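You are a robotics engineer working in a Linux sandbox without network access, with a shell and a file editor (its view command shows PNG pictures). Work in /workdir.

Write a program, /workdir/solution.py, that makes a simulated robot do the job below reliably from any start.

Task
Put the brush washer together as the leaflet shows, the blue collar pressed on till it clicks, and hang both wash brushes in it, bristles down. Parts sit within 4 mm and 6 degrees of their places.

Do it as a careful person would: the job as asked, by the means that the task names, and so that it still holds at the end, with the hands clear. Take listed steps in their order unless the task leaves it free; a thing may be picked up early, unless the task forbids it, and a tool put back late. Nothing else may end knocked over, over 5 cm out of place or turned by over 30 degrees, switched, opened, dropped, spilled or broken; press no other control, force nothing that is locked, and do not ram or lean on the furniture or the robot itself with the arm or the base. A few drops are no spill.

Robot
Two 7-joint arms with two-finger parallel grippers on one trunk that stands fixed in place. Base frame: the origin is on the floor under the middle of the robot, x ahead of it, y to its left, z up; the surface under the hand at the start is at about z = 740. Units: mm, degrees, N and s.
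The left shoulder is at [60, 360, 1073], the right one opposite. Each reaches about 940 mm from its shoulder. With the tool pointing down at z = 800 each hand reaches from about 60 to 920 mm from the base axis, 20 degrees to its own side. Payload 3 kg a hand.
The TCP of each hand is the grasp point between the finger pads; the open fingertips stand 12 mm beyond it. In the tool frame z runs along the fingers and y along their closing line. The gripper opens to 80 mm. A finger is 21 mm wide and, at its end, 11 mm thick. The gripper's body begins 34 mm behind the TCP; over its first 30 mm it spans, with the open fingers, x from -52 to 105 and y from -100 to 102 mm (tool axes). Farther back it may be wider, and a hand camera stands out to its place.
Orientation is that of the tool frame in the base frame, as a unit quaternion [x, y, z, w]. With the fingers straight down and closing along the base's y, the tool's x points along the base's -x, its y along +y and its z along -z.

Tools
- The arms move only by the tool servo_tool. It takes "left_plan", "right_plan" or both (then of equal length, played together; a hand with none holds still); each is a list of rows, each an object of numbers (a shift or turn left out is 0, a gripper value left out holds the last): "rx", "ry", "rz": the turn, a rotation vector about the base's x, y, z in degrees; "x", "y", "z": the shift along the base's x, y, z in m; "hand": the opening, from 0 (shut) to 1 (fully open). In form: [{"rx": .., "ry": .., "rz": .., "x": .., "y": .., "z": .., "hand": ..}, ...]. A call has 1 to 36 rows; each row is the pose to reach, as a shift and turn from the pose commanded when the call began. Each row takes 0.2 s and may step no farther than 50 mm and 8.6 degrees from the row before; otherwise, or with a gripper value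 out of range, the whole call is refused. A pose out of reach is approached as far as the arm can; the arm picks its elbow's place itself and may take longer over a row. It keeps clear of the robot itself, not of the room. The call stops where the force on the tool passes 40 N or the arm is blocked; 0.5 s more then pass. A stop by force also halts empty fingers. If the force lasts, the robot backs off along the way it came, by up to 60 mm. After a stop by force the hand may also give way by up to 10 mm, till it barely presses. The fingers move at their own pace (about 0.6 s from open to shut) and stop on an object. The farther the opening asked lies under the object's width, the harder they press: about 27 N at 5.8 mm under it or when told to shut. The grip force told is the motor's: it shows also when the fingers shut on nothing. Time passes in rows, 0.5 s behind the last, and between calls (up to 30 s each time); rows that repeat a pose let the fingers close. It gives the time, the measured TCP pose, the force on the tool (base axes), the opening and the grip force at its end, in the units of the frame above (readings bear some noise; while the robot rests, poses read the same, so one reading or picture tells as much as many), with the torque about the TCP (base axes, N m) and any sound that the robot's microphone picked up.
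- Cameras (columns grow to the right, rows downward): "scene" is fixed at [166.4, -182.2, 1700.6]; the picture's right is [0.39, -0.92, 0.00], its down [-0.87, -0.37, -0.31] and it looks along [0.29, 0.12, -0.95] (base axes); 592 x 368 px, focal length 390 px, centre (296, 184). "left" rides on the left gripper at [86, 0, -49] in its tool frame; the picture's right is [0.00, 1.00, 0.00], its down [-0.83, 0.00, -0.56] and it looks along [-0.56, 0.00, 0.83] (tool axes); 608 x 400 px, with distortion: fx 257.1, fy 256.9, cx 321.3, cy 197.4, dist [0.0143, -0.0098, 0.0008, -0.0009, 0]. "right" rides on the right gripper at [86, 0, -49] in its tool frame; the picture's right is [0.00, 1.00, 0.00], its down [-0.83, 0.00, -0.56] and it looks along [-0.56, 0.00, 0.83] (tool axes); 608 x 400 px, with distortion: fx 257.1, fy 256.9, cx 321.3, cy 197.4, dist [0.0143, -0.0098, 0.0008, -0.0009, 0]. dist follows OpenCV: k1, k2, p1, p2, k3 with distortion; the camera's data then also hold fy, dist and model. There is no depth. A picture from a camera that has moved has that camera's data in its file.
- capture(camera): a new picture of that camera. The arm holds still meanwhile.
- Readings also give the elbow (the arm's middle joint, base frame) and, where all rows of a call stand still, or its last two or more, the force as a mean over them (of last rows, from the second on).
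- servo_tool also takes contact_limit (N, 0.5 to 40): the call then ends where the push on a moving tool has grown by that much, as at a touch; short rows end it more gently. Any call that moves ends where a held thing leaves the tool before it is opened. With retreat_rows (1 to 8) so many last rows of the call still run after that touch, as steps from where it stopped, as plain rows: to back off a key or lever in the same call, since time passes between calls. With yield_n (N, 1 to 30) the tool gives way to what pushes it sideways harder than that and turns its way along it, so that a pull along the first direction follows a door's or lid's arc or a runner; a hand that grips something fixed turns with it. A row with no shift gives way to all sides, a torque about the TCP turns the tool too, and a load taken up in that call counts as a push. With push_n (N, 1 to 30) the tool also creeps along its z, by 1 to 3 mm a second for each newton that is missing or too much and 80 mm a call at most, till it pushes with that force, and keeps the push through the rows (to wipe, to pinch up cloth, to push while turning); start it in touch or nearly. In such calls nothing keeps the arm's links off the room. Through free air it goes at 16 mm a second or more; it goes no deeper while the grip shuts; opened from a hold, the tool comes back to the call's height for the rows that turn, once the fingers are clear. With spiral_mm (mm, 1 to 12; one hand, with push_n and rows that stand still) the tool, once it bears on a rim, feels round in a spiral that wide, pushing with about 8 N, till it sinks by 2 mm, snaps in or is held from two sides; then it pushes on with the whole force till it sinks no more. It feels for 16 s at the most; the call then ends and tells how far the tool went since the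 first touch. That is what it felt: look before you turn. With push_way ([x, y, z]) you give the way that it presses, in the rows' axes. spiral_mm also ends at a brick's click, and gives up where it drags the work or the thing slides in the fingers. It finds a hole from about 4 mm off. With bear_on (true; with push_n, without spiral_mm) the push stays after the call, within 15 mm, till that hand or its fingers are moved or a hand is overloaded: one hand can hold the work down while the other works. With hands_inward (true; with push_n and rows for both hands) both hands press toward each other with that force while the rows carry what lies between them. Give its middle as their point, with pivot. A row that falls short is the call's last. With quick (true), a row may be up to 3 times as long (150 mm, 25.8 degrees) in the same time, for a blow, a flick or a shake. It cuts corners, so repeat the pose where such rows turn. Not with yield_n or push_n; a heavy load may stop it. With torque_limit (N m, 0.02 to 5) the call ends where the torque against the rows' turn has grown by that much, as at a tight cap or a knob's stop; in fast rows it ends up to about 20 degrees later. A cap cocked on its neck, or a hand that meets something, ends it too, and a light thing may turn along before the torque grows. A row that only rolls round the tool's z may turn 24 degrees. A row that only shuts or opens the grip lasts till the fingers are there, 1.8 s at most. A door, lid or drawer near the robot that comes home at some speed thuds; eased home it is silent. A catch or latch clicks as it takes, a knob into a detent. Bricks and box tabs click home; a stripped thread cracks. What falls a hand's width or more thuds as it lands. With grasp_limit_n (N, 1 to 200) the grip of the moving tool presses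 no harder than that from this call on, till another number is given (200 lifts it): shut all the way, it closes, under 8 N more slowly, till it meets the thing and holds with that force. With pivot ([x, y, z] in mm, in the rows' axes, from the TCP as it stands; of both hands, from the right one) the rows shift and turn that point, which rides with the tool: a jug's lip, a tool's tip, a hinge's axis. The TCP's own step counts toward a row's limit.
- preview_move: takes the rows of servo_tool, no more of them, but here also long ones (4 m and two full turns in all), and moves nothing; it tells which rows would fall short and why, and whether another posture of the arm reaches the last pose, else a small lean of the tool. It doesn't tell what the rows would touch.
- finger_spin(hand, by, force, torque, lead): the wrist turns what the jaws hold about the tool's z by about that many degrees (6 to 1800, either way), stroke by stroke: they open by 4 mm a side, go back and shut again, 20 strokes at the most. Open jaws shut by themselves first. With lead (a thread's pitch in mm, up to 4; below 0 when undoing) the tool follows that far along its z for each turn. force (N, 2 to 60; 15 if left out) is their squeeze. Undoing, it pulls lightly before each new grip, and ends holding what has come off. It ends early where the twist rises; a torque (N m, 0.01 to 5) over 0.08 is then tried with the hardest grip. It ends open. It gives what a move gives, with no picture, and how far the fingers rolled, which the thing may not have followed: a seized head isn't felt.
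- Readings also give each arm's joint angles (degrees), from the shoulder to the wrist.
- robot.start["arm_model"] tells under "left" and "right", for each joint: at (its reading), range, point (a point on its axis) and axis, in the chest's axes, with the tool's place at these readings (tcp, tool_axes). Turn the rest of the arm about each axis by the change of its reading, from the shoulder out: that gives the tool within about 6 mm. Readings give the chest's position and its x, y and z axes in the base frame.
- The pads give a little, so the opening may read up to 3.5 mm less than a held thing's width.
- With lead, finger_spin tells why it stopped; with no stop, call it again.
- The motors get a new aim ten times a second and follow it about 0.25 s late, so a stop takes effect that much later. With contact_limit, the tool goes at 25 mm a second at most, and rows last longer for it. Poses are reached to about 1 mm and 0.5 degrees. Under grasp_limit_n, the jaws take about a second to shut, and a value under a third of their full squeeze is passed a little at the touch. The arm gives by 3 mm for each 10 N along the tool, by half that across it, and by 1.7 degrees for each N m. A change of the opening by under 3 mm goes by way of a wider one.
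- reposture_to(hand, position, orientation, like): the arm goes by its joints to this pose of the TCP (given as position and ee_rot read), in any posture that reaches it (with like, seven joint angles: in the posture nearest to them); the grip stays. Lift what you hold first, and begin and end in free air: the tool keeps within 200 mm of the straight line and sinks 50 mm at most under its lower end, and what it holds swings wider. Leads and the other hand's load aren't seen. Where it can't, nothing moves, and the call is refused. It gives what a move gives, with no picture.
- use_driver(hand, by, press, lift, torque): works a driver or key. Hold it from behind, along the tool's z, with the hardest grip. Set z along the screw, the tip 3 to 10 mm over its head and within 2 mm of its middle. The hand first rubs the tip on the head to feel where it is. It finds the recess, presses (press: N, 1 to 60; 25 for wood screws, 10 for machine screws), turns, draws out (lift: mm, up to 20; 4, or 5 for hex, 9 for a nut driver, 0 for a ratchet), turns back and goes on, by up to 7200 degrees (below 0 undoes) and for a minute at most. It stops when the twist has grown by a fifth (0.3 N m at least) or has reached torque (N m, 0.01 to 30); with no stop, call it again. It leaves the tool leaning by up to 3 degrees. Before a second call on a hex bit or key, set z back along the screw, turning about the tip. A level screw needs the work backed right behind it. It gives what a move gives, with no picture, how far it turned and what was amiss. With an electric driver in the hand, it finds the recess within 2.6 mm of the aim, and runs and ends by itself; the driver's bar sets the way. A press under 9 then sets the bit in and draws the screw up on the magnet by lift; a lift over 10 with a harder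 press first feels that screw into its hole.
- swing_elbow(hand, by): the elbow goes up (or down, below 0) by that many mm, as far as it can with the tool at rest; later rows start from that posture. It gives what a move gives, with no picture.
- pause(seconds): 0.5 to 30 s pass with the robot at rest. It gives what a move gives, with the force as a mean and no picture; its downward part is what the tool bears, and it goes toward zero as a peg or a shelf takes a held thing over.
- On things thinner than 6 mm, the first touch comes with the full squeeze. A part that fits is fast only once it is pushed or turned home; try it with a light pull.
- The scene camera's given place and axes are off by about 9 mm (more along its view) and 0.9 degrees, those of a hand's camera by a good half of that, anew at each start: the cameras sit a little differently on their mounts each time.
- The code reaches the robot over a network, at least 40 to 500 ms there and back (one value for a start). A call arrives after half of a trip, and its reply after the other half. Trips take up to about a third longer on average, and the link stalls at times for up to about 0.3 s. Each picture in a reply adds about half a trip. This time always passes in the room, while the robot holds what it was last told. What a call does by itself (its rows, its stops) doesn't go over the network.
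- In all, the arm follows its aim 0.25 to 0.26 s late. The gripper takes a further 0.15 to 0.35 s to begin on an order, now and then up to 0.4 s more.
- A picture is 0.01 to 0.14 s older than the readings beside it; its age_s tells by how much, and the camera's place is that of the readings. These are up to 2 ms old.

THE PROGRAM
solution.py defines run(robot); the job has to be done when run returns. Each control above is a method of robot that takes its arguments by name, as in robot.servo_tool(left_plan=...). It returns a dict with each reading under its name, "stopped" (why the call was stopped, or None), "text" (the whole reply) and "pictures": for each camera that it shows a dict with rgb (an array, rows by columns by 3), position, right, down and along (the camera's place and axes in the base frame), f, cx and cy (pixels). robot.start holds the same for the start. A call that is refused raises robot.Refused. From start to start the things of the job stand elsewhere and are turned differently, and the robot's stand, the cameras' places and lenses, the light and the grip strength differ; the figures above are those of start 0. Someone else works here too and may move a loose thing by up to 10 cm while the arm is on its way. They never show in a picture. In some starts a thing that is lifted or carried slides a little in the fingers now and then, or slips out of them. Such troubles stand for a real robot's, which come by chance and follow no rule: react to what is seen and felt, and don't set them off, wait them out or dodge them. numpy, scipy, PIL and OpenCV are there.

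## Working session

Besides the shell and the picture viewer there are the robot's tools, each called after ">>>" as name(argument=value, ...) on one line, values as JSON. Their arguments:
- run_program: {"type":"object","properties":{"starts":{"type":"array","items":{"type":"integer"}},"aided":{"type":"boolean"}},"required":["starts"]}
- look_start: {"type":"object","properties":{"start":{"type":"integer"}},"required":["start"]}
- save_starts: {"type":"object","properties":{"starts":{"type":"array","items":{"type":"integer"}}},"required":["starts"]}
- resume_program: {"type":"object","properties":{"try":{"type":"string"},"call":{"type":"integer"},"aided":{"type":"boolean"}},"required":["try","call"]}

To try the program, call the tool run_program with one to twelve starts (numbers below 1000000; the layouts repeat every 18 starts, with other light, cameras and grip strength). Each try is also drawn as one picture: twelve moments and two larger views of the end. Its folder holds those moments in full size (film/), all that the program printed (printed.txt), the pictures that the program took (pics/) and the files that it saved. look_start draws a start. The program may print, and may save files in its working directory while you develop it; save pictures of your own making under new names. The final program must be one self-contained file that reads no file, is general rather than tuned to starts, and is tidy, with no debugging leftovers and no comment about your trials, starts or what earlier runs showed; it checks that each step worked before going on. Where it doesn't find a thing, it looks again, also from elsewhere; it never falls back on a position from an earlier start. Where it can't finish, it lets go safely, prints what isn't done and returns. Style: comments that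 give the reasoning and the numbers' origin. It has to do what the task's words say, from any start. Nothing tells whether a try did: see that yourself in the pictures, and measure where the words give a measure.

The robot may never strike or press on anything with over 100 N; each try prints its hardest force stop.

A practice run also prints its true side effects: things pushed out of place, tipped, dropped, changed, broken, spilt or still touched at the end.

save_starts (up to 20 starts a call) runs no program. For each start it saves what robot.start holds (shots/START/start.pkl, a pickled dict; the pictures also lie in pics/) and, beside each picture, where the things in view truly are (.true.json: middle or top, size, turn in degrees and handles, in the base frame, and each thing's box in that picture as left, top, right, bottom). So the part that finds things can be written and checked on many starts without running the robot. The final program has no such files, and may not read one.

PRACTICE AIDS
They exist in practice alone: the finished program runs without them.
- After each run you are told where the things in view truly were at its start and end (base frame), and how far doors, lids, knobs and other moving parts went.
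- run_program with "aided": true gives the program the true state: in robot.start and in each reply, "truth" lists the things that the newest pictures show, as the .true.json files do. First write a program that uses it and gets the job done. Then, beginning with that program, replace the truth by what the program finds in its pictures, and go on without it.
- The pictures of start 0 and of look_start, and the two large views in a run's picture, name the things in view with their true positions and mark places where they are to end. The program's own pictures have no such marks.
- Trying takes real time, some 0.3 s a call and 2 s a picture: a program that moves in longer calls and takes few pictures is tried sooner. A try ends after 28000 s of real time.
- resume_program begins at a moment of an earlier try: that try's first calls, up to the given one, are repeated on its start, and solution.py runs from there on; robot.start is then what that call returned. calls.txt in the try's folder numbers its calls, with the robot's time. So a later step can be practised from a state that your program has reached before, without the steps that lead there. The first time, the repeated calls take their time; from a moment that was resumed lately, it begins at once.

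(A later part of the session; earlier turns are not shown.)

```bash
cd /workdir; cat src/d_find.py src/e_chain.py
```

```text
# ------------------------------------------------------------ finding a thing

# Hue and least saturation of the painted parts. The wood is duller than the yellow brush in any light.
PAINT = {'collar': (215, 0.45), 'hanger': (3, 0.4), 'yellow': (49, 0.58), 'green': (135, 0.35)}

# How each thing may lie, likeliest first: its turn about its x and y axes, and the bearings worth trying.
ROUND, ANY = [0], np.arange(0, 360, 10)
LIES = {
    'board': [(0, 0, np.arange(-15, 15.1, 1.5))],
    'leaflet': [(0, 0, np.arange(-24, 24.1, 1.5))],
    'pot': [(0, 0, np.arange(0, 360, 6))],
    'sieve': [(0, 0, ROUND), (0, 16, ANY[::3]), (0, 36, ANY[::2]), (0, 115, ANY)],
    'collar': [(0, 0, ROUND), (0, 12, ANY[::3]), (180, 0, ROUND), (0, 28, ANY[::3]), (180, 20, ANY[::3])],
    'post': [(0, 90, np.arange(0, 180, 3)), (0, 83, np.arange(0, 360, 3))],
    'hanger': [(0, 0, ANY), (0, 10, ANY), (0, -10, ANY), (20, 0, ANY), (-20, 0, ANY), (90, 0, ANY), (-90, 0, ANY),
               (180, 9, ANY)],
    'yellow': [(0, 90, np.arange(0, 360, 3))],
    'green': [(0, 90, np.arange(0, 360, 3))],
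}


def paint(view, name):
    """How much each pixel has the part's colour, from 0 to 1."""
    hue, saturation, value = cv2.split(cv2.cvtColor(view.smooth / 255, cv2.COLOR_RGB2HSV))
    off = np.abs((hue - PAINT[name][0] + 180) % 360 - 180)
    wide = 12 if name in ('yellow', 'hanger') else 30       # the brown ferrules lie between these two
    return (np.clip((wide - off) / 5 + 1, 0, 1) * np.clip((saturation - PAINT[name][1]) / 0.12 + 0.5, 0, 1)
            * np.clip(value / 0.05 - 1, 0, 1))


def painted_points(name):
    """Points well inside the painted bulk of a part."""
    if name == 'collar':
        return np.array(circle(0, 0, 9, 39, 16))
    if name == 'hanger':
        return np.array([(x, y, 6) for x in (-85, -64, -58, -30, -20, -10, 0) for y in (-5, 5)] + [(0, 0, 19)] * 2, float)
    return np.outer(np.arange(66, 175, 8), Z)


def colouring(thing, views, others):
    """How much of the part's colour the pictures show where it should be."""
    if thing.name not in PAINT:
        return 1.0
    P, seen = apply(thing.T, painted_points(thing.name)), []
    for view in views:
        pixels, C = view.project(P)
        keep = view.shows(pixels, C) & ~hidden(P, view.T[:3, 3], [o for o in others if o.name != thing.name])
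        if keep.any():
            seen += list(view.sample(pixels[keep][None], paint(view, thing.name))[0])
    return float(np.sum(seen) / (len(seen) + 1))


def belief(thing, views, others):
    """How well edges and colour bear out a pose. True poses score about 0.6 or more, false ones under 0.4."""
    if thing.name == 'post':        # any straight rim resembles its sides, so it has to show its ends too
        local, agree = agreement(thing, views, others)
        ends = agree[at_post_end(local)]
        return float(agree.sum() / (len(agree) + 8) * min(1.0, (ends.sum() + 1) / (len(ends) + 2) / 0.4))
    return support(thing, views, others) * min(1.0, colouring(thing, views, others) / 0.5)


def at_post_end(local):
    return np.abs(local[:, 2] - POST_LENGTH / 2) > POST_LENGTH / 2 - 1


class Chart:
    """The pictures laid out as maps of level planes. What truly lies in a plane falls on the same spot of its
    map from every camera. A map has 8 layers for edges of 8 directions, and one for the part's colour."""

    CELL = 2.5

    def __init__(self, name, views, known, area):
        self.views, self.maps = views, {}
        # The maps reach beyond the area as far as the thing may stick out of it.
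        self.border = int(np.linalg.norm(SKIN[name] - MIDDLE[name], axis=1).max() / self.CELL) + 4
        self.corner = np.array(area[0], float)
        self.size = tuple(((area[1] - self.corner) / self.CELL).astype(int))
        self.colours = [paint(view, name) if name in PAINT else np.ones(view.open.shape, np.float32) for view in views]
        self.free = [view.open.copy() for view in views]
        for view, free in zip(views, self.free):
            for thing in known:
                pixels, C = view.project(apply(thing.T, SKIN[thing.name]))
                if thing.name not in (name, 'board') and (C[:, 2] > 25).sum() > 2:
                    cv2.fillConvexPoly(free, cv2.convexHull(pixels[C[:, 2] > 25].round().astype(np.int32)), 0)
                elif (thing.name, name) == ('board', 'post'):       # its rim would outshine the grey post
                    rim = np.vstack([Line(BOARD_RIM - depth * Z, step=2).points for depth in (0, 5, BOARD_THICK)])
                    pixels, C = view.project(apply(thing.T, rim))
                    for u, v in pixels[view.shows(pixels, C, 0)]:
                        cv2.circle(free, (round(u), round(v)), 2, 0, -1)

    def level(self, z):
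        z = 3 * round(z / 3)
        if z not in self.maps:
            size = tuple(n + 2 * self.border for n in self.size)
            grid = (np.indices(size).reshape(2, -1).T - self.border) * self.CELL + self.corner
            P = np.column_stack([grid, np.full(len(grid), z)])
            total, weights = np.zeros((9, *size), np.float32), np.full(size, 0.05, np.float32)
            for view, free, colour in zip(self.views, self.free, self.colours):
                pixels, C = view.project(P)
                # A view counts by its pixels to the mm, which fall off with distance and slant.
                sharp = view.f[0] * abs(view.T[2, 3] - z) / (C * C).sum(1) * (C[:, 2] > 0.55 * np.linalg.norm(C, axis=1))
                u, v = pixels.T.reshape(2, *size).astype(np.float32)
                weight = cv2.erode(cv2.remap(free, u, v, cv2.INTER_NEAREST), None) * np.minimum(
                    sharp, 0.6).reshape(size).astype(np.float32)
                image = cv2.remap(view.smooth, u, v, cv2.INTER_LINEAR)
                dx, dy = cv2.Sobel(image, -1, 0, 1) / 4, cv2.Sobel(image, -1, 1, 0) / 4
                # Doubled angles, as an edge and its reverse are the same edge.
                cos2, sin2 = (dx * dx - dy * dy).sum(2), 2 * (dx * dy).sum(2)
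                power = np.hypot(cos2, sin2) + 1e-6
                strength = 1 - np.exp(-np.sqrt(power) / 30)
                for k in range(8):
                    match = np.maximum(0, -(cos2 * math.cos(k * np.pi / 4) + sin2 * math.sin(k * np.pi / 4)) / power)
                    total[k] += weight * strength * match ** 2
                total[8] += weight * cv2.remap(colour, u, v, cv2.INTER_LINEAR)
                weights += weight
            total /= weights
            # Hatching of all directions at once, as in print or clutter, is no sign of any one edge.
            total[:8] -= 0.5 * total[:8].mean(0)
            self.maps[z] = total
        return self.maps[z]

    def mean(self, points, layers):
        """The mean of the maps under these points, for each place that their origin could have."""
        total = np.zeros(self.size, np.float32)
        for point, layer in zip(points, layers):
            i, j = np.round(point[:2] / self.CELL).astype(int) + self.border
            total += self.level(point[2])[layer, i:i + self.size[0], j:j + self.size[1]]
        return total / len(points)

    def scan(self, name, lie, floors, count):
        """The likeliest poses of a thing that lies in this way on one of the floors."""
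        found = []
        for floor in floors:
            T = turn(Y, lie[1]) @ turn(X, lie[0])
            middle = apply(T, MIDDLE[name])
            low = 0 if name in ('board', 'leaflet') else apply(T, SKIN[name])[:, 2].min()
            thing = Thing(name, shift(-middle[0], -middle[1], floor - low) @ T)
            local, tangent = thing.edges(4000 * Z)
            P, along = apply(thing.T, local), tangent @ T[:3, :3].T
            keep = np.flatnonzero(~hidden(P, 4000 * Z, [thing]) & (np.abs(along[:, 2]) < 0.9) & (P[:, 2] < floor + 100))
            groups = [keep[np.linspace(0, len(keep) - 1, min(len(keep), 70)).astype(int)]]
            if name == 'post':
                groups.append(keep[at_post_end(local[keep])])
            for yaw in lie[2]:
                spin, score = turn(Z, yaw), 1.0
                layers = np.round((np.degrees(np.arctan2(along[:, 1], along[:, 0])) + yaw) / 22.5).astype(int) % 8
                for group in groups:
                    score = score * np.maximum(0, self.mean(apply(spin, P[group]), layers[group]))
                if name in PAINT:
                    inside = apply(spin @ thing.T, painted_points(name))
                    score *= self.mean(inside, [8] * len(inside))
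                for _ in range(3):
                    i, j = np.unravel_index(score.argmax(), self.size)
                    place = np.array([i, j]) * self.CELL + self.corner
                    found.append((score[i, j], place, yaw, shift(*place, 0) @ spin @ thing.T))
                    score[max(i - 8, 0):i + 9, max(j - 8, 0):j + 9] = 0
        best = []
        for score, place, yaw, T in sorted(found, key=lambda row: -row[0]):
            if score > 0.003 and all(norm(place - p) > 15 or abs((yaw - a + 180) % 360 - 180) > 35 for p, a, _ in best):
                best.append((place, yaw, T))
                if len(best) == count:
                    break
        return [T for _, _, T in best]


def lying(name, T):
    """A thing that rests about so: it may be elsewhere on the bench, but hardly higher, and only small things tip."""
    rise, tip = (2, 0.05) if name in ('board', 'leaflet', 'pot') else (5, 8)
    if name == 'post' and abs(T[2, 2]) < 0.9:       # on one of its faces
        T = frame(T[:3, 2], Z, T[:3, 3])
    return Thing(name, T, (12, 12, rise, tip, tip, 10), shift(apply(T, MIDDLE[name])))


def refine(thing, views, others, reaches=(6, 4, 3, 2, 1.5, 1.5)):
    """Fits one thing with the cameras held fast, and tells how well it is borne out."""
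    fit([thing], views, others, reaches, cameras=0)
    return belief(thing, views, others)


def polish(thing, views, others, trials, enough):
    """Fits a thing, and unless it is then well borne out, fits it again from each trial pose and keeps the best."""
    score = refine(thing, views, others)
    for trial in trials:
        if score > enough:
            break
        before, thing.T = thing.T, trial
        borne = refine(thing, views, others, (8, 6, 4, 3, 2, 1.5))
        thing.T, score = (thing.T, borne) if borne > score + 0.01 else (before, score)
    return score


def jostled(thing, axes, steps):
    """The thing's pose shifted and turned by each of the steps, either way, in the frame `axes`."""
    return [nudged(axes, sign * np.array(step, float)) @ inv(axes) @ thing.T for step in steps for sign in (1, -1)]


def find(name, views, known, area, floors, enough=0.62, count=3):
    """The best pose for a thing in an area (its least and greatest x and y), and how well it is borne out."""
    chart, best, score = Chart(name, views[-6:], known, area), None, 0.0
    if name in PAINT:       # only where its colour is strongest is worth a close search
        colour = cv2.GaussianBlur(chart.level(floors[0] + 12)[8], (0, 0), 8)
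        spots = (np.argwhere(colour >= 0.7 * colour.max()) - chart.border) * chart.CELL + chart.corner
        if colour.max() < 0.02:
            return None, 0.0
        chart = Chart(name, views[-6:], known, (spots.min(0) - 35, spots.max(0) + 35))
    for lie in LIES[name]:
        for T in chart.scan(name, lie, floors, count):
            thing = lying(name, T)
            borne = refine(thing, views, known)
            if borne > score:
                best, score = thing, borne
        if best and name in ORDER:
            best = lying(name, best.T)
            trials = jostled(best, shift(best.middle), [(0, 0, 0, 7, 0, 0), (0, 0, 0, 0, 7, 0), (*(5 * best.T[:3, 2]), 0, 0, 0)])
            score = polish(best, views, known, [lying(name, T).T for T in trials], 0.72)
        if score > enough:
            break
    return best, score


def calibrate(pot, board, views):
    """Fits the cameras' mounts, with pot and board as the target. Returns how well the worst view bears the pot out."""
    for view in views:
        # The stated place may be too far off for the fit to catch, so the pot is first sought in each view alone.
        seen, _ = find('pot', [view], [], (pot.middle[:2] - 45, pot.middle[:2] + 45), [board.T[2, 3]], count=2)
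        if seen is not None and angle(seen.T[:3, 0], pot.T[:3, 0]) < 10:
            view.noise.T = inv(view.stated @ view.mount.T) @ pot.T @ inv(seen.T) @ view.T
    fit([pot], views, reaches=(3, 3, 2), cameras=2)
    fit([board], views, [pot], reaches=(16, 10, 6, 4), cameras=0)
    fit([pot, board], views, reaches=(4, 3, 2, 1.5, 1.5), cameras=2)
    return min(support(pot, [view]) for view in views if len(view.outline(pot, [])[0]) > 60)


# ------------------------------------------------------------------ the arms

DOWN = frame(-Z, -X)        # fingers straight down, camera toward the robot
MOUNT = frame((-0.5623, 0, 0.8269), Y, (86, 0, -48.7))      # the hand camera in the tool frame, as stated


def hand_balls(gap):
    """The hand as balls (x, y, z, radius) in the tool frame, from the stated sizes and its pictures."""
    balls = []
    for side in (1, -1):
        for z, out, thick, wide in ((9, 3, 3, 7.5), (3, 3, 3, 7.5), (-4, 3, 3, 7.5), (9, 9, 3, 7.5), (3, 9.5, 3, 7.5),
                                    (-4, 10, 3, 7.5), (-11, 10, 4, 6.5), (-19, 15, 5, 5.5), (-28, 20, 6, 4.5)):
            balls += [(x, side * (gap / 2 + out), z, thick) for x in (-wide, 0, wide)]
    # Its body is a block 64 wide and 204 long that begins 34 behind the TCP; small balls fill out its edges.
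    balls += [(0, y, z, 32) for y in np.linspace(-72, 72, 7) for z in (-65, -97)]
    balls += [(x, y, -42, 11) for x in (-24, 24) for y in np.linspace(-95, 95, 15)]
    balls += [(x, y, z, 11) for y in (-95, 95) for x, z in [(-8, -42), (8, -42)] + list(
        itertools.product((-24, 24), (-56, -70, -86, -102, -118)))]
    balls += [(x, y, z, 5) for x in (-47, -36) for y in (-11, 0, 11) for z in (-41, -55, -68)]     # the box at its back
    balls += [(89, y, -53, 17) for y in (-4, 4)] + [(x, 0, -52 - 0.47 * (95 - x), 8) for x in (35, 50, 65)]  # the camera
    balls += [(0, 0, -135, 48), (45, -45, -132, 28), (45, 45, -132, 28), (0, 0, -195, 55), (0, 0, -250, 55)]
    return np.array(balls, float)


class Chain:
    """One arm's joints, from robot.start['arm_model']."""

    EASY = np.array([5, -10, 0, 130, 0, 60, -45.0])         # a posture with the elbow up, as the arms start
    SPAN = np.array([70, 90, 45, 90, 130, 130, 350.0])      # how readily each joint may leave it

    def __init__(self, model, chest, side):
        self.side = side        # 1 for the left arm, -1 for its mirror image on the right
        self.zero = np.array(model['at'], float)
        self.low, self.high = np.array(model['range'], float).T
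        self.points = apply(chest, model['point'])
        self.axes = unit(np.array(model['axis']) @ chest[:3, :3].T)
        x, _, z = np.array(model['tool_axes'], float)
        self.tool = chest @ frame(z, x, model['tcp'])

    def forward(self, q):
        """For rows of joint angles: the tool's poses, and the joints' places and axes."""
        q = np.radians(np.atleast_2d(q) - self.zero)
        T, places, axes = np.tile(np.eye(4), (len(q), 1, 1)), [], []
        for i in range(7):
            places.append(T[:, :3, :3] @ self.points[i] + T[:, :3, 3])
            axes.append(T[:, :3, :3] @ self.axes[i])
            K = np.cross(np.eye(3), self.axes[i])
            R = np.eye(3) + np.sin(q[:, i, None, None]) * K + (1 - np.cos(q[:, i, None, None])) * (K @ K)
            joint = np.tile(np.eye(4), (len(q), 1, 1))
            joint[:, :3, :3], joint[:, :3, 3] = R, self.points[i] - R @ self.points[i]
            T = T @ joint
        return T @ self.tool, np.stack(places, 1), np.stack(axes, 1)

    def balls(self, q):
        """The arm's links between shoulder and wrist as balls, for each row of joint angles."""
        tools, at, axes = self.forward(q)
        bend = at[:, 3] + 82 * unit(np.cross(axes[:, 3], axes[:, 4])) * np.sign(
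            ((at[:, 4] - at[:, 3]) * np.cross(axes[:, 3], axes[:, 4])).sum(1, keepdims=True))
        balls = [(at[:, 1] + s * (at[:, 2] - at[:, 1]), r) for s, r in ((0, 100), (0.35, 80), (0.7, 80))] + [(at[:, 3], 100)]
        balls += [(bend + s * (at[:, 4] - bend), 72) for s in (0.25, 0.45, 0.65, 0.85, 1)]
        # The forearm passes beside the wrist, and reaches 135 mm out along its cross axis.
        forearm, aside = unit(bend - at[:, 5]), self.side * unit(np.cross(tools[:, :3, 2], at[:, 6] - at[:, 5]))
        balls += [(at[:, 5] + back * forearm + out * aside, r) for back, out, r in (
            (0, 82, 74), (60, 85, 58), (120, 72, 52), (180, 45, 58))]
        return np.stack([np.column_stack([centre, np.full(len(at), r)]) for centre, r in balls], 1)

    def strain(self, q):
        """How awkward postures are, and its slope: far from the easy one, or near a joint's end."""
        under, over = np.maximum(self.low + 30 - q, 0) / 18, np.maximum(q - self.high + 30, 0) / 18
        away = (q - self.EASY) / self.SPAN
        return (away ** 2 + under ** 2 + over ** 2).sum(-1), 2 * away / self.SPAN + (over - under) / 9

    def solve(self, goals, seeds, relax=True):
        """Joint angles for each goal pose, starting from its seed, and their cost (inf if out of reach)."""
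        goals, q = np.asarray(goals), np.array(seeds, float)
        for step in range(60 if relax else 12):
            T, at, axes = self.forward(q)
            # Turns are weighed by a lever of 300 mm so that they compare with shifts.
            J = np.concatenate([np.cross(axes, T[:, None, :3, 3] - at) / 300, axes], 2).transpose(0, 2, 1)
            miss = np.hstack([(goals[:, :3, 3] - T[:, :3, 3]) / 300, Rotation.from_matrix(
                goals[:, :3, :3] @ T[:, :3, :3].transpose(0, 2, 1)).as_rotvec()])
            JJ = J @ J.transpose(0, 2, 1)
            back = J.transpose(0, 2, 1) @ np.linalg.inv(JJ + 1e-3 * np.eye(6))
            dq = np.degrees(back @ miss[..., None])[..., 0]
            if relax and step < 52:
                dq -= 150 * ((np.eye(7) - back @ J) @ self.strain(q)[1][..., None])[..., 0]
            dq /= np.maximum(1, np.abs(dq).max(1, keepdims=True) / 20)
            q = np.clip(q + dq, self.low + 6, self.high - 6)
        # Near a singular posture small corrections of the tool would take large joint moves.
        cost = self.strain(q)[0] + (0.15 / np.sqrt(np.linalg.eigvalsh(JJ)[:, 0] + 1e-9)) ** 2
        return q, np.where(np.linalg.norm(miss, axis=1) < 0.004, cost, np.inf)

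    def postures(self, goals, near=None):
        """The best posture for each goal and its cost; one far from `near` costs a little more."""
        seeds = [self.EASY + (0, 0, 0, 0, a, 0, b) for a in (-50, 50) for b in (-110, 0, 110)]
        seeds += [] if near is None else [near]
        q, cost = self.solve(np.repeat(goals, len(seeds), 0), np.tile(seeds, (len(goals), 1)))
        if near is not None:
            cost += np.linalg.norm(q - near, axis=1) / 400
        q, cost = q.reshape(len(goals), -1, 7), cost.reshape(len(goals), -1)
        return q[np.arange(len(goals)), cost.argmin(1)], cost.min(1)


def between(A, B, share):
    """The pose so far along the straight way from A to B."""
    R = Rotation.from_rotvec(share * rotvec(B @ inv(A)), degrees=True).as_matrix() @ A[:3, :3]
    return pose(R, A[:3, 3] + share * (B[:3, 3] - A[:3, 3]))


def apart(A, B):
    return norm(A[:3, 3] - B[:3, 3]), norm(rotvec(A @ inv(B)))


def paced(way, step, swing=7.5):
    """Poses along a way, at most `step` mm and `swing` degrees apart, easing in and out."""
    lengths = [max(d / step, a / swing, 1e-6) for d, a in (apart(A, B) for A, B in zip(way, way[1:]))]
    marks = np.r_[0, np.cumsum(lengths)]
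    count = int(np.ceil(marks[-1])) + (2 if marks[-1] > 0.3 else 0)
    speed = np.minimum(1, np.minimum(np.arange(count) + 1, count - np.arange(count)) / 3 + 0.17)
    index = np.interp(np.cumsum(speed) / speed.sum() * marks[-1], marks, np.arange(len(way)))
    return [between(way[min(int(i), len(way) - 2)], way[min(int(i), len(way) - 2) + 1], i - min(int(i), len(way) - 2))
            for i in index]
```

```bash
cd /workdir; cat src/f_room.py src/g_plan.py
```

```text
# ------------------------------------------------------------------ the room

TABLE = 740.0       # stated with the task
APART = 60.0        # the robot halts an arm whose hand comes within about 50 mm of the other one

# What is fixed to the board, and what stands round the bench, in the board's frame.
FIXTURES = [Box(lo, hi, step=1000) for lo, hi in (
    ((-165, -240, -BOARD_THICK), (165, 240, 0)),
    ((95, -38, 0), (125, -30, 8)), ((95, 40, 0), (125, 48, 8)),                 # the post's rests
    *(((x - 4, y - 10, 0), (x + 4, y + 10, 14)) for x in (-11.5, -113.5) for y in (-131, -196)),    # the brushes'
    ((300, -2000, 520), (2000, 2000, 2000)),        # a shelf
    ((530, -2000, 0), (2000, 2000, 2000)),          # the wall behind
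    ((-2000, 680, 0), (2000, 2000, 2000)))]         # the wall on the left
SHEET = Box((0, -212, 0), (150, 212, 308), step=1000)       # the leaflet with its prop, in a frame that leans with it


_DBG = False # DEV
class Setback(Exception):
    """Something did not go as expected; the step has to be begun anew."""


class NoWay(Setback):
    """An arm cannot get where it should."""


class Room:
    """Where the things are believed to be."""

    def __init__(self):
        self.things = {}
        self.doubted = set()        # things that have to be sought anew
        self.latched = False        # whether the collar's catch holds

    def listen(self, reply):
        """The collar snaps as its catch takes, and pops as it lets go."""
        if reply.get('heard'): print('      heard', reply['heard']) # DEV
        for sound in re.findall('snap|pop', str(reply.get('heard'))):
            self.latched = sound == 'snap'
        return reply

    def parts(self, but=()):
        return [thing for name, thing in self.things.items() if name not in ('board', 'leaflet', *but)]

    def clearance(self, balls, skip=()):
        """The narrowest gap between each set of balls and the room, up to 60 mm, leaving out the things named."""
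        P, radius = balls[..., :3].reshape(-1, 3), balls[..., 3].ravel()
        gap = np.minimum(60, P[:, 2] - radius - TABLE)
        obstacles = [(thing.T, BOUNDS[thing.name], thing.solids) for thing in self.parts(skip)]
        if 'board' in self.things:
            obstacles += [(self.things['board'].T, box, [box]) for box in FIXTURES]
        if 'leaflet' in self.things:
            obstacles.append((self.things['leaflet'].T @ turn(Y, 30), SHEET, [SHEET]))
        for T, bounds, solids in obstacles:
            local = apply(inv(T), P)
            near = np.flatnonzero(np.maximum(bounds.lo - local, local - bounds.hi).max(1) - radius < gap)
            for solid in solids if len(near) else ():
                gap[near] = np.minimum(gap[near], solid.distance(local[near]) - radius[near])
        return gap.reshape(balls.shape[:-1]).min(-1)


def carried(balls, poses):
    """The balls as they lie in each of the poses."""
    poses = np.asarray(poses)
    P = balls[:, :3] @ poses[:, :3, :3].transpose(0, 2, 1) + poses[:, None, :3, 3]
    return np.concatenate([P, np.broadcast_to(balls[:, 3:], (*P.shape[:2], 1))], 2)


def part_balls(name, T):
    return np.column_stack([apply(T, SKIN[name]), np.ones(len(SKIN[name]))])


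def part_clearance(sets, thing):
    """The narrowest gap between each set of balls and one thing."""
    P = apply(inv(thing.T), sets[..., :3].reshape(-1, 3))
    gaps = BOUNDS[thing.name].distance(P)
    near = gaps < sets[..., 3].ravel() + 10
    gaps[near] = np.minimum.reduce([solid.distance(P[near]) for solid in thing.solids])
    return (gaps.reshape(sets.shape[:-1]) - sets[..., 3]).min(-1)


def spacing(sets, balls):
    """The narrowest gap between each set of balls and one other set."""
    gaps = cdist(sets[..., :3].reshape(-1, 3), balls[:, :3]) - balls[:, 3]
    return (gaps.min(1).reshape(sets.shape[:-1]) - sets[..., 3]).min(-1)


# ------------------------------------------------------------ moving one arm

class Arm:
    def __init__(self, robot, hand, room):
        self.robot, self.hand, self.room = robot, hand, room
        chest = pose(np.array(robot.start['chest axes']).T, robot.start['chest position'])
        self.side = 1 if hand == 'left' else -1
        self.chain = Chain(robot.start['arm_model'][hand], chest, self.side)
        self.mount = Unknown(np.eye(4), (5, 5, 5, 0.7, 0.7, 0.7))       # the stated doubt of the camera's place
        self.rest = shift((320, 440, 1090) if hand == 'left' else (290, -560, 1090)) @ DOWN     # high, beside the board
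        self.other = None
        # The part in the fingers: its name, its pose in the tool frame and its thickness there.
        self.load, self.hold, self.width = None, None, None
        self.read(robot.start)

    def read(self, reply):
        def value(key):
            return np.array(reply[f'{self.hand}_{key}'], float)

        self.T = pose(Rotation.from_quat(value('ee_rot')).as_matrix(), value('position'))
        self.q, self.gap = value('joint angles'), float(value('finger_gap'))
        self.force = value('mean force' if f'{self.hand}_mean force' in reply else 'force') # DEV
        self.torque = value('torque') # DEV
        self.squeeze, self.reply = float(value('grasp_force')), self.room.listen(reply)

    def play(self, poses, opening=None, **options):
        """Moves the tool through the poses and tells why it stopped, if it did."""
        poses, start, stopped = list(poses), self.T, None
        while poses and not stopped:
            rows = []
            # A row's turn is a rotation vector, so one call must stay short of half a turn.
            while poses and len(rows) < 36 and apart(poses[0], start)[1] < 165:
                last = poses.pop(0)
                step = np.r_[(last[:3, 3] - start[:3, 3]) / 1000, rotvec(last @ inv(start))]
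                rows.append(dict(zip(('x', 'y', 'z', 'rx', 'ry', 'rz'), step.tolist())))
                if opening is not None:
                    rows[-1]['hand'] = opening / 80
            self.read(self.robot.servo_tool(**{f'{self.hand}_plan': rows}, **options))
            start, stopped = last, self.reply['stopped'] or 'leant on' in self.reply['text'] and 'the arm was blocked'
            self.check_load()
        return stopped

    def check_load(self):
        if self.load and THINNEST < self.gap < self.width - 5:      # the fingers may still be closing
            stopped = self.reply['stopped']
            self.read(dict(self.robot.pause(seconds=1), stopped=stopped))
        if self.load and self.gap < THINNEST:
            print('      lost:', self.reply['stopped'], self.gap, self.T[:3, 3], _extra(self)) # DEV
            name, self.load = self.load, None
            self.room.things[name].T = self.T @ self.hold       # where it was last, to be sought from
            self.room.doubted.add(name)
            raise Setback(f'the {name} has slipped out of the fingers')

    def line(self, T, step=25, **options):
        """Goes straight to a pose. Two rows at rest let the arm catch up with its aim."""
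        for _ in range(2):
            stopped = self.play(paced([self.T, T], step) + [T, T], **options)
            if stopped or max(apart(self.T, T)) < 4:
                return stopped
            print('      short', apart(self.T, T), _extra(self)) # DEV
        raise Setback(f'the {self.hand} arm fell short')

    def press(self, force, travel):
        """Pushes down with up to this force, a mm a row. The arm itself gives by up to 0.3 mm a newton."""
        self.play([shift(0, 0, -far) @ self.T for far in range(1, round(travel + 0.3 * force) + 4)], contact_limit=force)

    def grip(self, opening):
        self.play([self.T] * 4, opening)

    def look(self):
        arms = (self, self.other)
        picture = self.room.listen(self.robot.capture(camera=self.hand))['pictures'][self.hand]
        return View(picture, self.hand, self.mount, {a.hand: a.T for a in arms}, {a.hand: a.gap for a in arms})

    def tool_balls(self):
        balls = hand_balls(self.gap)
        return np.vstack([balls, part_balls(self.load, self.hold)]) if self.load else balls

    def body(self, q):
        """The hand with its load, and the links, as balls for each posture."""
        return carried(self.tool_balls(), self.chain.forward(q)[0]), self.chain.balls(q)

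    def clearance(self, q):
        """For each posture the narrowest gap to the room, to the other arm and to this arm's own foot."""
        hand, links = self.body(q)
        body, other = np.hstack([hand, links]), np.hstack(self.other.body(self.other.q))[0]
        feet = np.array([(60, y, z, 105.0) for y in (-360, 360) for z in (780, 880, 980)])
        return np.minimum.reduce([self.room.clearance(body, skip=[self.load]), spacing(hand, feet),
                                  spacing(body, other) - (APART - 22)])

    def route(self, goal):
        """Postures that lead to the goal in the clear, or None. Tries the joints' straight way, then
        ways by higher or nearer stops, shortest first."""
        seeds = np.linspace(self.q, goal, 3)
        tools = self.chain.forward(seeds)[0]
        tools[1, :3, 3] = (tools[0, :3, 3] + tools[2, :3, 3]) / 2
        lifts = [(0, 0, 50), (0, 0, 120), (0, 120 * self.side, 100), (0, 0, 220), (-90, 0, 60), (-90, 0, 170), (70, 0, 150),
                 (0, 250 * self.side, 180)]
        stops, cost = self.chain.solve([shift(lift) @ T for T in tools for lift in lifts],
                                       np.repeat(seeds, len(lifts), 0), relax=False)
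        stops = np.vstack([self.q, goal, self.chain.postures([self.rest])[0], stops])
        room_left = self.clearance(stops)
        first, middle, last = ([i for i in range(3 + k * len(lifts), 3 + (k + 1) * len(lifts))
                                if np.isfinite(cost[i - 3]) and room_left[i] > 15] for k in range(3))
        ways = [[]] + [[a] for a in [2] + first + middle + last] + [[a, b] for a in first for b in last]
        ways += [[a, m, b] for a in first[:3] for m in middle + [2] for b in last[:3]]

        def span(a, b):     # the joints near the shoulder move the hand the most
            return norm((stops[a] - stops[b]) * (3, 3, 2, 2, 1, 1, 1))

        @functools.cache
        def leg(a, b):
            q = np.linspace(stops[a], stops[b], 3 + int(span(a, b) / 7))
            # 25 mm is kept on the way, but where an end is tighter the margin may grow from there.
            far = cdist(self.chain.forward(q)[0][:, :3, 3], tools[::2, :3, 3])
            return q if (self.clearance(q) > np.minimum(25, (room_left[:2] - 3 + 0.1 * far).min(1))).all() else None

        ways = [list(zip([0, *way], [*way, 1])) for way in ways]
        for way in sorted(ways, key=lambda way: sum(span(*ends) for ends in way)):
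            if all(leg(*ends) is not None for ends in way):
                return np.vstack([leg(*ends) for ends in way])
        return None

    def repose(self, q, T):
        """Goes to the pose T by the joints, into the posture q."""
        try:
            self.read(self.robot.reposture_to(hand=self.hand, position=T[:3, 3].tolist(), like=q.tolist(),
                                              orientation=Rotation.from_matrix(T[:3, :3]).as_quat().tolist()))
        except self.robot.Refused:
            return
        self.check_load()

    def follow(self, way, T, opening=None):
        """Leads the tool where these postures would, ending in the pose T, and tells whether it got there."""
        poses = [self.T, *self.chain.forward(way[1:-1])[0], T]
        stopped = self.play(paced(poses, 32 if self.load else 45) + [T], opening)
        if np.abs(self.q - way[-1]).max() > 25 or stopped: print('      follow', self.hand, self.q.round(), way[-1].round(), apart(self.T, T), stopped) # DEV
        if stopped and re.search('force|blocked', stopped):
            raise Setback(f'the {self.hand} arm met something on its way')
        # The robot picks its own posture, which may drift off the planned one and toward a joint's end.
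        strayed = np.abs(self.q - way[-1]).max() > 25 or max(apart(self.T, T)) > 6
        if strayed and self.clearance(np.linspace(self.q, way[-1], 12)).min() > 15:
            self.repose(way[-1], T)
        return max(apart(self.T, T)) < 8

    def rate(self, ways):
        """For each way (poses to go through in straight lines) the posture to begin in, and the worst cost on it."""
        first, cost = self.chain.postures(ways[:, 0], self.q)
        q = first
        for k in range(ways.shape[1]):
            if k:
                before, (q, strain) = q, self.chain.solve(ways[:, k], q, relax=False)
                cost = np.maximum(cost, np.where(np.abs(q - before).max(1) < 60, strain, np.inf))
            cost[self.room.clearance(self.chain.balls(q), skip=[self.load]) < 12] = np.inf
        return first, cost

    def go(self, goals, cost=0.0, margin=20, opening=None):
        """Travels to the best of the poses that can be reached in the clear, and tells which that was.
        A goal may also be a way to be taken next; the arm then goes to its first pose."""
        ways = np.array(goals).reshape(len(goals), -1, 4, 4)
        cost = np.zeros(len(ways)) + cost
        cost[self.room.clearance(carried(self.tool_balls(), ways[:, 0]), skip=[self.load]) < margin] = np.inf
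        order = np.argsort(cost)[:np.isfinite(cost).sum()]
        for batch in (order[i:i + 30] for i in range(0, len(order), 30)):
            q, strain = self.rate(ways[batch])
            total = np.where(self.clearance(q) < margin, np.inf, cost[batch] + strain)
            if _DBG: print('go batch', self.hand, len(order), np.isfinite(strain).sum(), np.isfinite(total).sum()) # DEV
            for i in np.argsort(total)[:min(4, np.isfinite(total).sum())]:
                way = self.route(q[i])
                if _DBG: print('go', self.hand, batch[i], '%.1f' % total[i], q[i], 'route' if way is not None else None, self.clearance(np.array([self.q, q[i]]))) # DEV
                if way is not None and self.follow(way, ways[batch[i], 0], opening):
                    return batch[i]
        raise NoWay(f'the {self.hand} arm has no clear way')

    def park(self):
        if apart(self.T, self.rest)[0] > 20:
            self.go([self.rest])


def viewpoint(target, toward, dip, distance, roll=0):
    """The tool's pose for its camera to look at a point, along the bearing `toward` and down by `dip`."""
    sight = heading(toward) * np.cos(np.radians(dip)) - Z * np.sin(np.radians(dip))
    return frame(sight, heading(toward + 90), target - distance * sight) @ turn(Z, roll) @ inv(MOUNT)


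# ------------------------------------------------- choosing grips and places

# depth: how far a part goes down from first meeting the washer; press: the force (N) that seats it, if its
# own weight doesn't; fall: how far it may be left to slide down by itself where the hand doesn't fit lower.
Handling = namedtuple('Handling', 'depth press fall')
HANDLING = {'sieve': Handling(POT_RIM - POT_FLOOR, 0, 14), 'collar': Handling(8, 28, 0),
            'post': Handling(SOCKET_TOP - SOCKET_FLOOR, 12, 0), 'hanger': Handling(CAP_DEPTH, 12, 0),
            'yellow': Handling(SHOULDER, 0, 8), 'green': Handling(SHOULDER, 0, 8)}
LEEWAY = 1.5        # the least gap that is planned for: the arm lands within about 1 mm
END_FOR_END = shift(0, 0, POST_LENGTH) @ turn(Y, 180)

# tool: the tool's pose in the part's frame; width: the part's thickness there; flaw: how far it is from the ideal.
Grip = namedtuple('Grip', 'tool width flaw')


def opening_for(width):
    """The fingers' gap to come at a part: 8 mm to spare on either side."""
    return min(80.0, width + 16 + 5 * (width > 50))


def grips(name):
    """The ways to hold a part. The fingers close across its axis, at the height z, and `lean` off that axis;
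    on a lying part they are drawn `back` to keep their tips off the bench."""
    if name == 'sieve':     # by the knob
        rows = [(spin, lean, 77, 0, 12.6, abs(lean) / 20)
                for spin in range(0, 360, 30) for lean in (0, 20, -20, 45, -45, 60, -60)]
    elif name == 'collar':  # by the neck, the tips just over the flange
        rows = [(spin, lean, 25 + abs(lean) / 6, 0, 59, abs(lean) / 4) for spin in range(0, 360, 20) for lean in (0, 12, -12)]
    elif name == 'hanger':  # by the cap, so that the push goes straight down the post
        rows = [(spin, lean, z, back, 18.4, abs(lean) / 20 + (z - 25) / 2 + back / 3 + 0.3 * (spin % 180 > 0))
                for spin in (0, 90, 180, 270) for lean in (0, 15, -15, 30, -30, 75, -75) for z in (25, 27, 29)
                for back in ((0, 4) if abs(lean) > 45 else (0,))]
    else:
        # These lie flat and must end upright. Gripped at a slant, the hand points downward at both ends of the trip.
        # A brush is best held by its thick part; the lower holds only serve to shift it.
        holds = ([(z, 10, (z - 86) / 50) for z in (86, 100, 112, 120)] if name == 'post' else
                 [(121, 14, 0), (126, 14, 0.1), (111, 14, 1), (177, 6.6, 4), (82, 8.6, 2), (38, 7.8, 4)])
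        rows = [(spin + roll, side * lean, z, back, width, flaw + abs(lean - 57) / 14 + abs(roll) / 5 + back / 4)
                for spin in (0, 90, 180, 270) for roll in ((0,) if name == 'post' else (0, 10, -10))
                for side in (1, -1) for lean in (50, 57, 61, 66, 75, 85, 105) for z, width, flaw in holds
                for back in (3.5, 5, 7, 9, 11, 12.5)]
    return [Grip(turn(Z, spin) @ shift(np.sign(lean) * back, 0, z) @ turn(Y, lean) @ DOWN, width, flaw)
            for spin, lean, z, back, width, flaw in rows]


def seat(name, things, like):
    """Where a part belongs in the washer. Of the turns that its symmetry allows, the one nearest to `like` is taken."""
    pot = things['pot'].T
    if name in ('sieve', 'collar'):
        return frame(Z, like[:3, 0], apply(pot, (0, 0, POT_FLOOR if name == 'sieve' else COLLAR_SEAT)))
    if name == 'post':
        return pot @ shift(SOCKET_X, 0, SOCKET_FLOOR) @ turn(Z, 90 * round(bearing((inv(pot) @ like)[:3, 0]) / 90))
    if name == 'hanger':
        post = things['post'].T
        return post @ turn(Z, 90 * round(bearing((inv(post) @ pot)[:3, 0]) / 90)) @ shift(0, 0, POST_LENGTH - CAP_DEPTH)
    return frame(Z, like[:3, 0], apply(things['hanger'].T, (HOLE_X[name], 0, BAR_THICK)) - SHOULDER * Z)


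def seats(name, things):
    step = {'hanger': 360, 'post': 90, 'sieve': 30, 'collar': 30}.get(name, 20)
    return np.array([seat(name, things, things['pot'].T @ turn(Z, spin)) for spin in range(0, 360, step)])


def withdrawn(tools, far):
    """The tools drawn back along their fingers."""
    return tools @ shift(0, 0, -far)


def landings(room, name, hold, width, places, depth, fall):
    """For a part held so: the tool's way from above each place down into it and out again, and a cost for how
    tight that is (inf if the hand doesn't fit)."""
    balls = hand_balls(min(80, width + 12))
    ways, cost = np.tile(np.eye(4), (len(places), 3, 1, 1)), np.full(len(places), np.inf)
    for short in np.unique([0, fall / 2, fall]):
        tools = shift(0, 0, short) @ places @ inv(hold)
        gap = np.minimum.reduce([room.clearance(carried(balls, poses), skip=[name])
                                 for poses in (shift(0, 0, depth / 2) @ tools, tools, withdrawn(tools, 45))])
        new = np.where(gap > LEEWAY, 4 / np.maximum(gap, 1) + short / 4, np.inf)
        better = new < cost
        ways[better] = np.stack([shift(0, 0, depth + 40 - short) @ tools, tools, withdrawn(tools, 45)], 1)[better]
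        cost[better] = new[better]
    return ways, cost


def stand_offs(room, name, tool, width):
    """The distances from which the open hand can come straight at a grip."""
    far = np.array([0, 15, 32, 50, 70, 95, 125, 160])
    gap = room.clearance(carried(hand_balls(opening_for(width)), [withdrawn(tool, d) for d in far]), skip=[name])
    return list(far[(np.minimum.accumulate(gap) > LEEWAY) & (gap > 13) & (far >= 50)])


def open_grips(room, thing, shunned=()):
    """The grips that the hand has room for on a part as it lies, best first: (cost, the part's pose, grip).
    The post may be taken by either end, hence its pose."""
    name, options = thing.name, []
    for lie in [thing.T] + [thing.T @ END_FOR_END] * (name == 'post'):
        downward = [grip for grip in grips(name) if (lie @ grip.tool)[2, 2] < -0.5]
        for width in {grip.width for grip in downward}:
            some = [grip for grip in downward if grip.width == width]
            tools = lie @ np.array([grip.tool for grip in some])
            gap = room.clearance(carried(hand_balls(opening_for(width)), tools), skip=[name])
            # Only the pads may touch the part itself.
            gap[part_clearance(carried(hand_balls(width + 5), tools), Thing(name, lie)) < 0.8] = 0
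            options += [(grip.flaw + 3 / room_left + 2 * sum(max(apart(tool, T)) < 8 for T in shunned), lie, grip)
                        for grip, tool, room_left in zip(some, tools, gap) if room_left > LEEWAY]
    # Grips that differ only by a few mm are alike to the arm, so just the best of each kind is kept.
    kinds, tools = [], np.empty((0, 4, 4))
    for option in sorted(options, key=lambda option: option[0]):
        tool = option[1] @ option[2].tool
        if len(kinds) < 48 and (np.abs(tools - tool)[:, :3] > (0.1, 0.1, 0.1, 8)).any((1, 2)).all():
            lifted = carried(hand_balls(option[2].width), [shift(0, 0, up) @ tool for up in range(0, 61, 12)])
            if room.clearance(lifted, skip=[name]).min() > LEEWAY and stand_offs(room, name, tool, option[2].width):
                kinds, tools = kinds + [option], np.concatenate([tools, [tool]])
    return kinds


def plan_pick(room, arms, thing, places, depth, fall, shunned=()):
    """The best arm and grip to take a part to one of the places: (cost, arm, the part's pose, grip), or None."""
    kinds, best = open_grips(room, thing, shunned), None
    landed = {}
    for arm in arms if kinds else ():
        tools = np.array([lie @ grip.tool for _, lie, grip in kinds])
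        cost = arm.rate(np.stack([withdrawn(tools, 70), tools, shift(0, 0, 60) @ tools], 1))[1] + [k[0] for k in kinds]
        tried = 0
        for i in np.argsort(cost)[:np.isfinite(cost).sum()]:
            if best and (cost[i] >= best[0] or tried > 3):
                break
            _, lie, grip = kinds[i]
            if i not in landed:
                landed[i] = landings(room, thing.name, inv(grip.tool), grip.width, places, depth, fall)
            ways, tight = landed[i]
            fits = np.isfinite(tight)
            if fits.any():
                tried += 1
                total = cost[i] + (tight[fits] + arm.rate(ways[fits])[1]).min()
                if total < (best[0] if best else np.inf):
                    best = total, arm, lie, grip
    if best: print('   plan', thing.name, best[1].hand, 'cost %.1f' % best[0], 'grip at', best[3].tool[:3, 3], 'along', best[3].tool[:3, 2], 'x', best[3].tool[:3, 0]) # DEV
    return best


def free_spots(room, thing, tool=None):
    """Poses in which a part could be laid down on the board, where there is the most room round it."""
    name, board = thing.name, room.things['board'].T
    others = np.vstack([apply(other.T, SKIN[other.name]) for other in room.parts([name])])
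    spots = apply(board, [(x, y, 0) for x in range(-90, 91, 30) for y in range(-180, 181, 30)])
    spots = spots[np.argsort(-np.minimum(cdist(spots[:, :2], others[:, :2]).min(1), 170) + np.abs(spots[:, 1]) / 20)]
    if name in ('sieve', 'collar', 'hanger'):
        attitudes = [np.eye(4)] + [turn(X, 90), turn(X, -90)] * (name == 'hanger')
    else:       # level, with the side up that the hand is on
        up = Z if abs(thing.T[2, 2]) < 0.5 or tool is None else -tool[:3, 2]
        attitudes = [turn(Y, -90) @ turn(Z, -90 * round(bearing(up @ thing.T[:3, :3]) / 90) if name == 'post'
                                         else -bearing(up @ thing.T[:3, :3]))]
    poses = []
    for attitude in attitudes:
        middle, low = apply(attitude, MIDDLE[name]), apply(attitude, SKIN[name])[:, 2].min()
        laid = np.array([shift(spot) @ turn(Z, yaw) @ shift(-middle[0], -middle[1], -low) @ attitude
                         for spot in spots[:30] for yaw in range(0, 360, 45)])
        # Lifted off the board, it must have room to the sides as well.
        raised = carried(part_balls(name, np.eye(4)), shift(0, 0, 14) @ laid)
        poses += list(laid[room.clearance(raised, skip=[name]) > 12][:16])
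    return np.array(poses)


def watch_poses(target, points, blockers, across):
    """Poses from which a camera sees the points round a target, and their costs. A good one is near, not blocked
    by any of the balls, and looks across the working hand's own line of sight."""
    poses, costs = [], []
    for toward in range(-180, 180, 15):
        for dip in (22, 33, 45):
            for distance in (210, 250, 300, 370):
                eye = (viewpoint(target, toward, dip, distance) @ MOUNT)[:3, 3]
                rays = unit(points - eye)
                along = np.clip((blockers[:, :3] - eye) @ rays.T, 0, np.linalg.norm(points - eye, axis=1))
                off = np.linalg.norm(eye + along[..., None] * rays - blockers[:, None, :3], axis=2) - blockers[:, 3:]
                cost = (8 * (off.min(0) < 1).mean() + 3 * (heading(toward) @ across) ** 2
                        + (distance - 210) / 70 + (dip - 22) / 25)
                for roll in (0, 40, -40):
                    poses.append(viewpoint(target, toward, dip, distance, roll))
                    costs.append(cost + abs(roll) / 80)
    return poses, np.array(costs)
```

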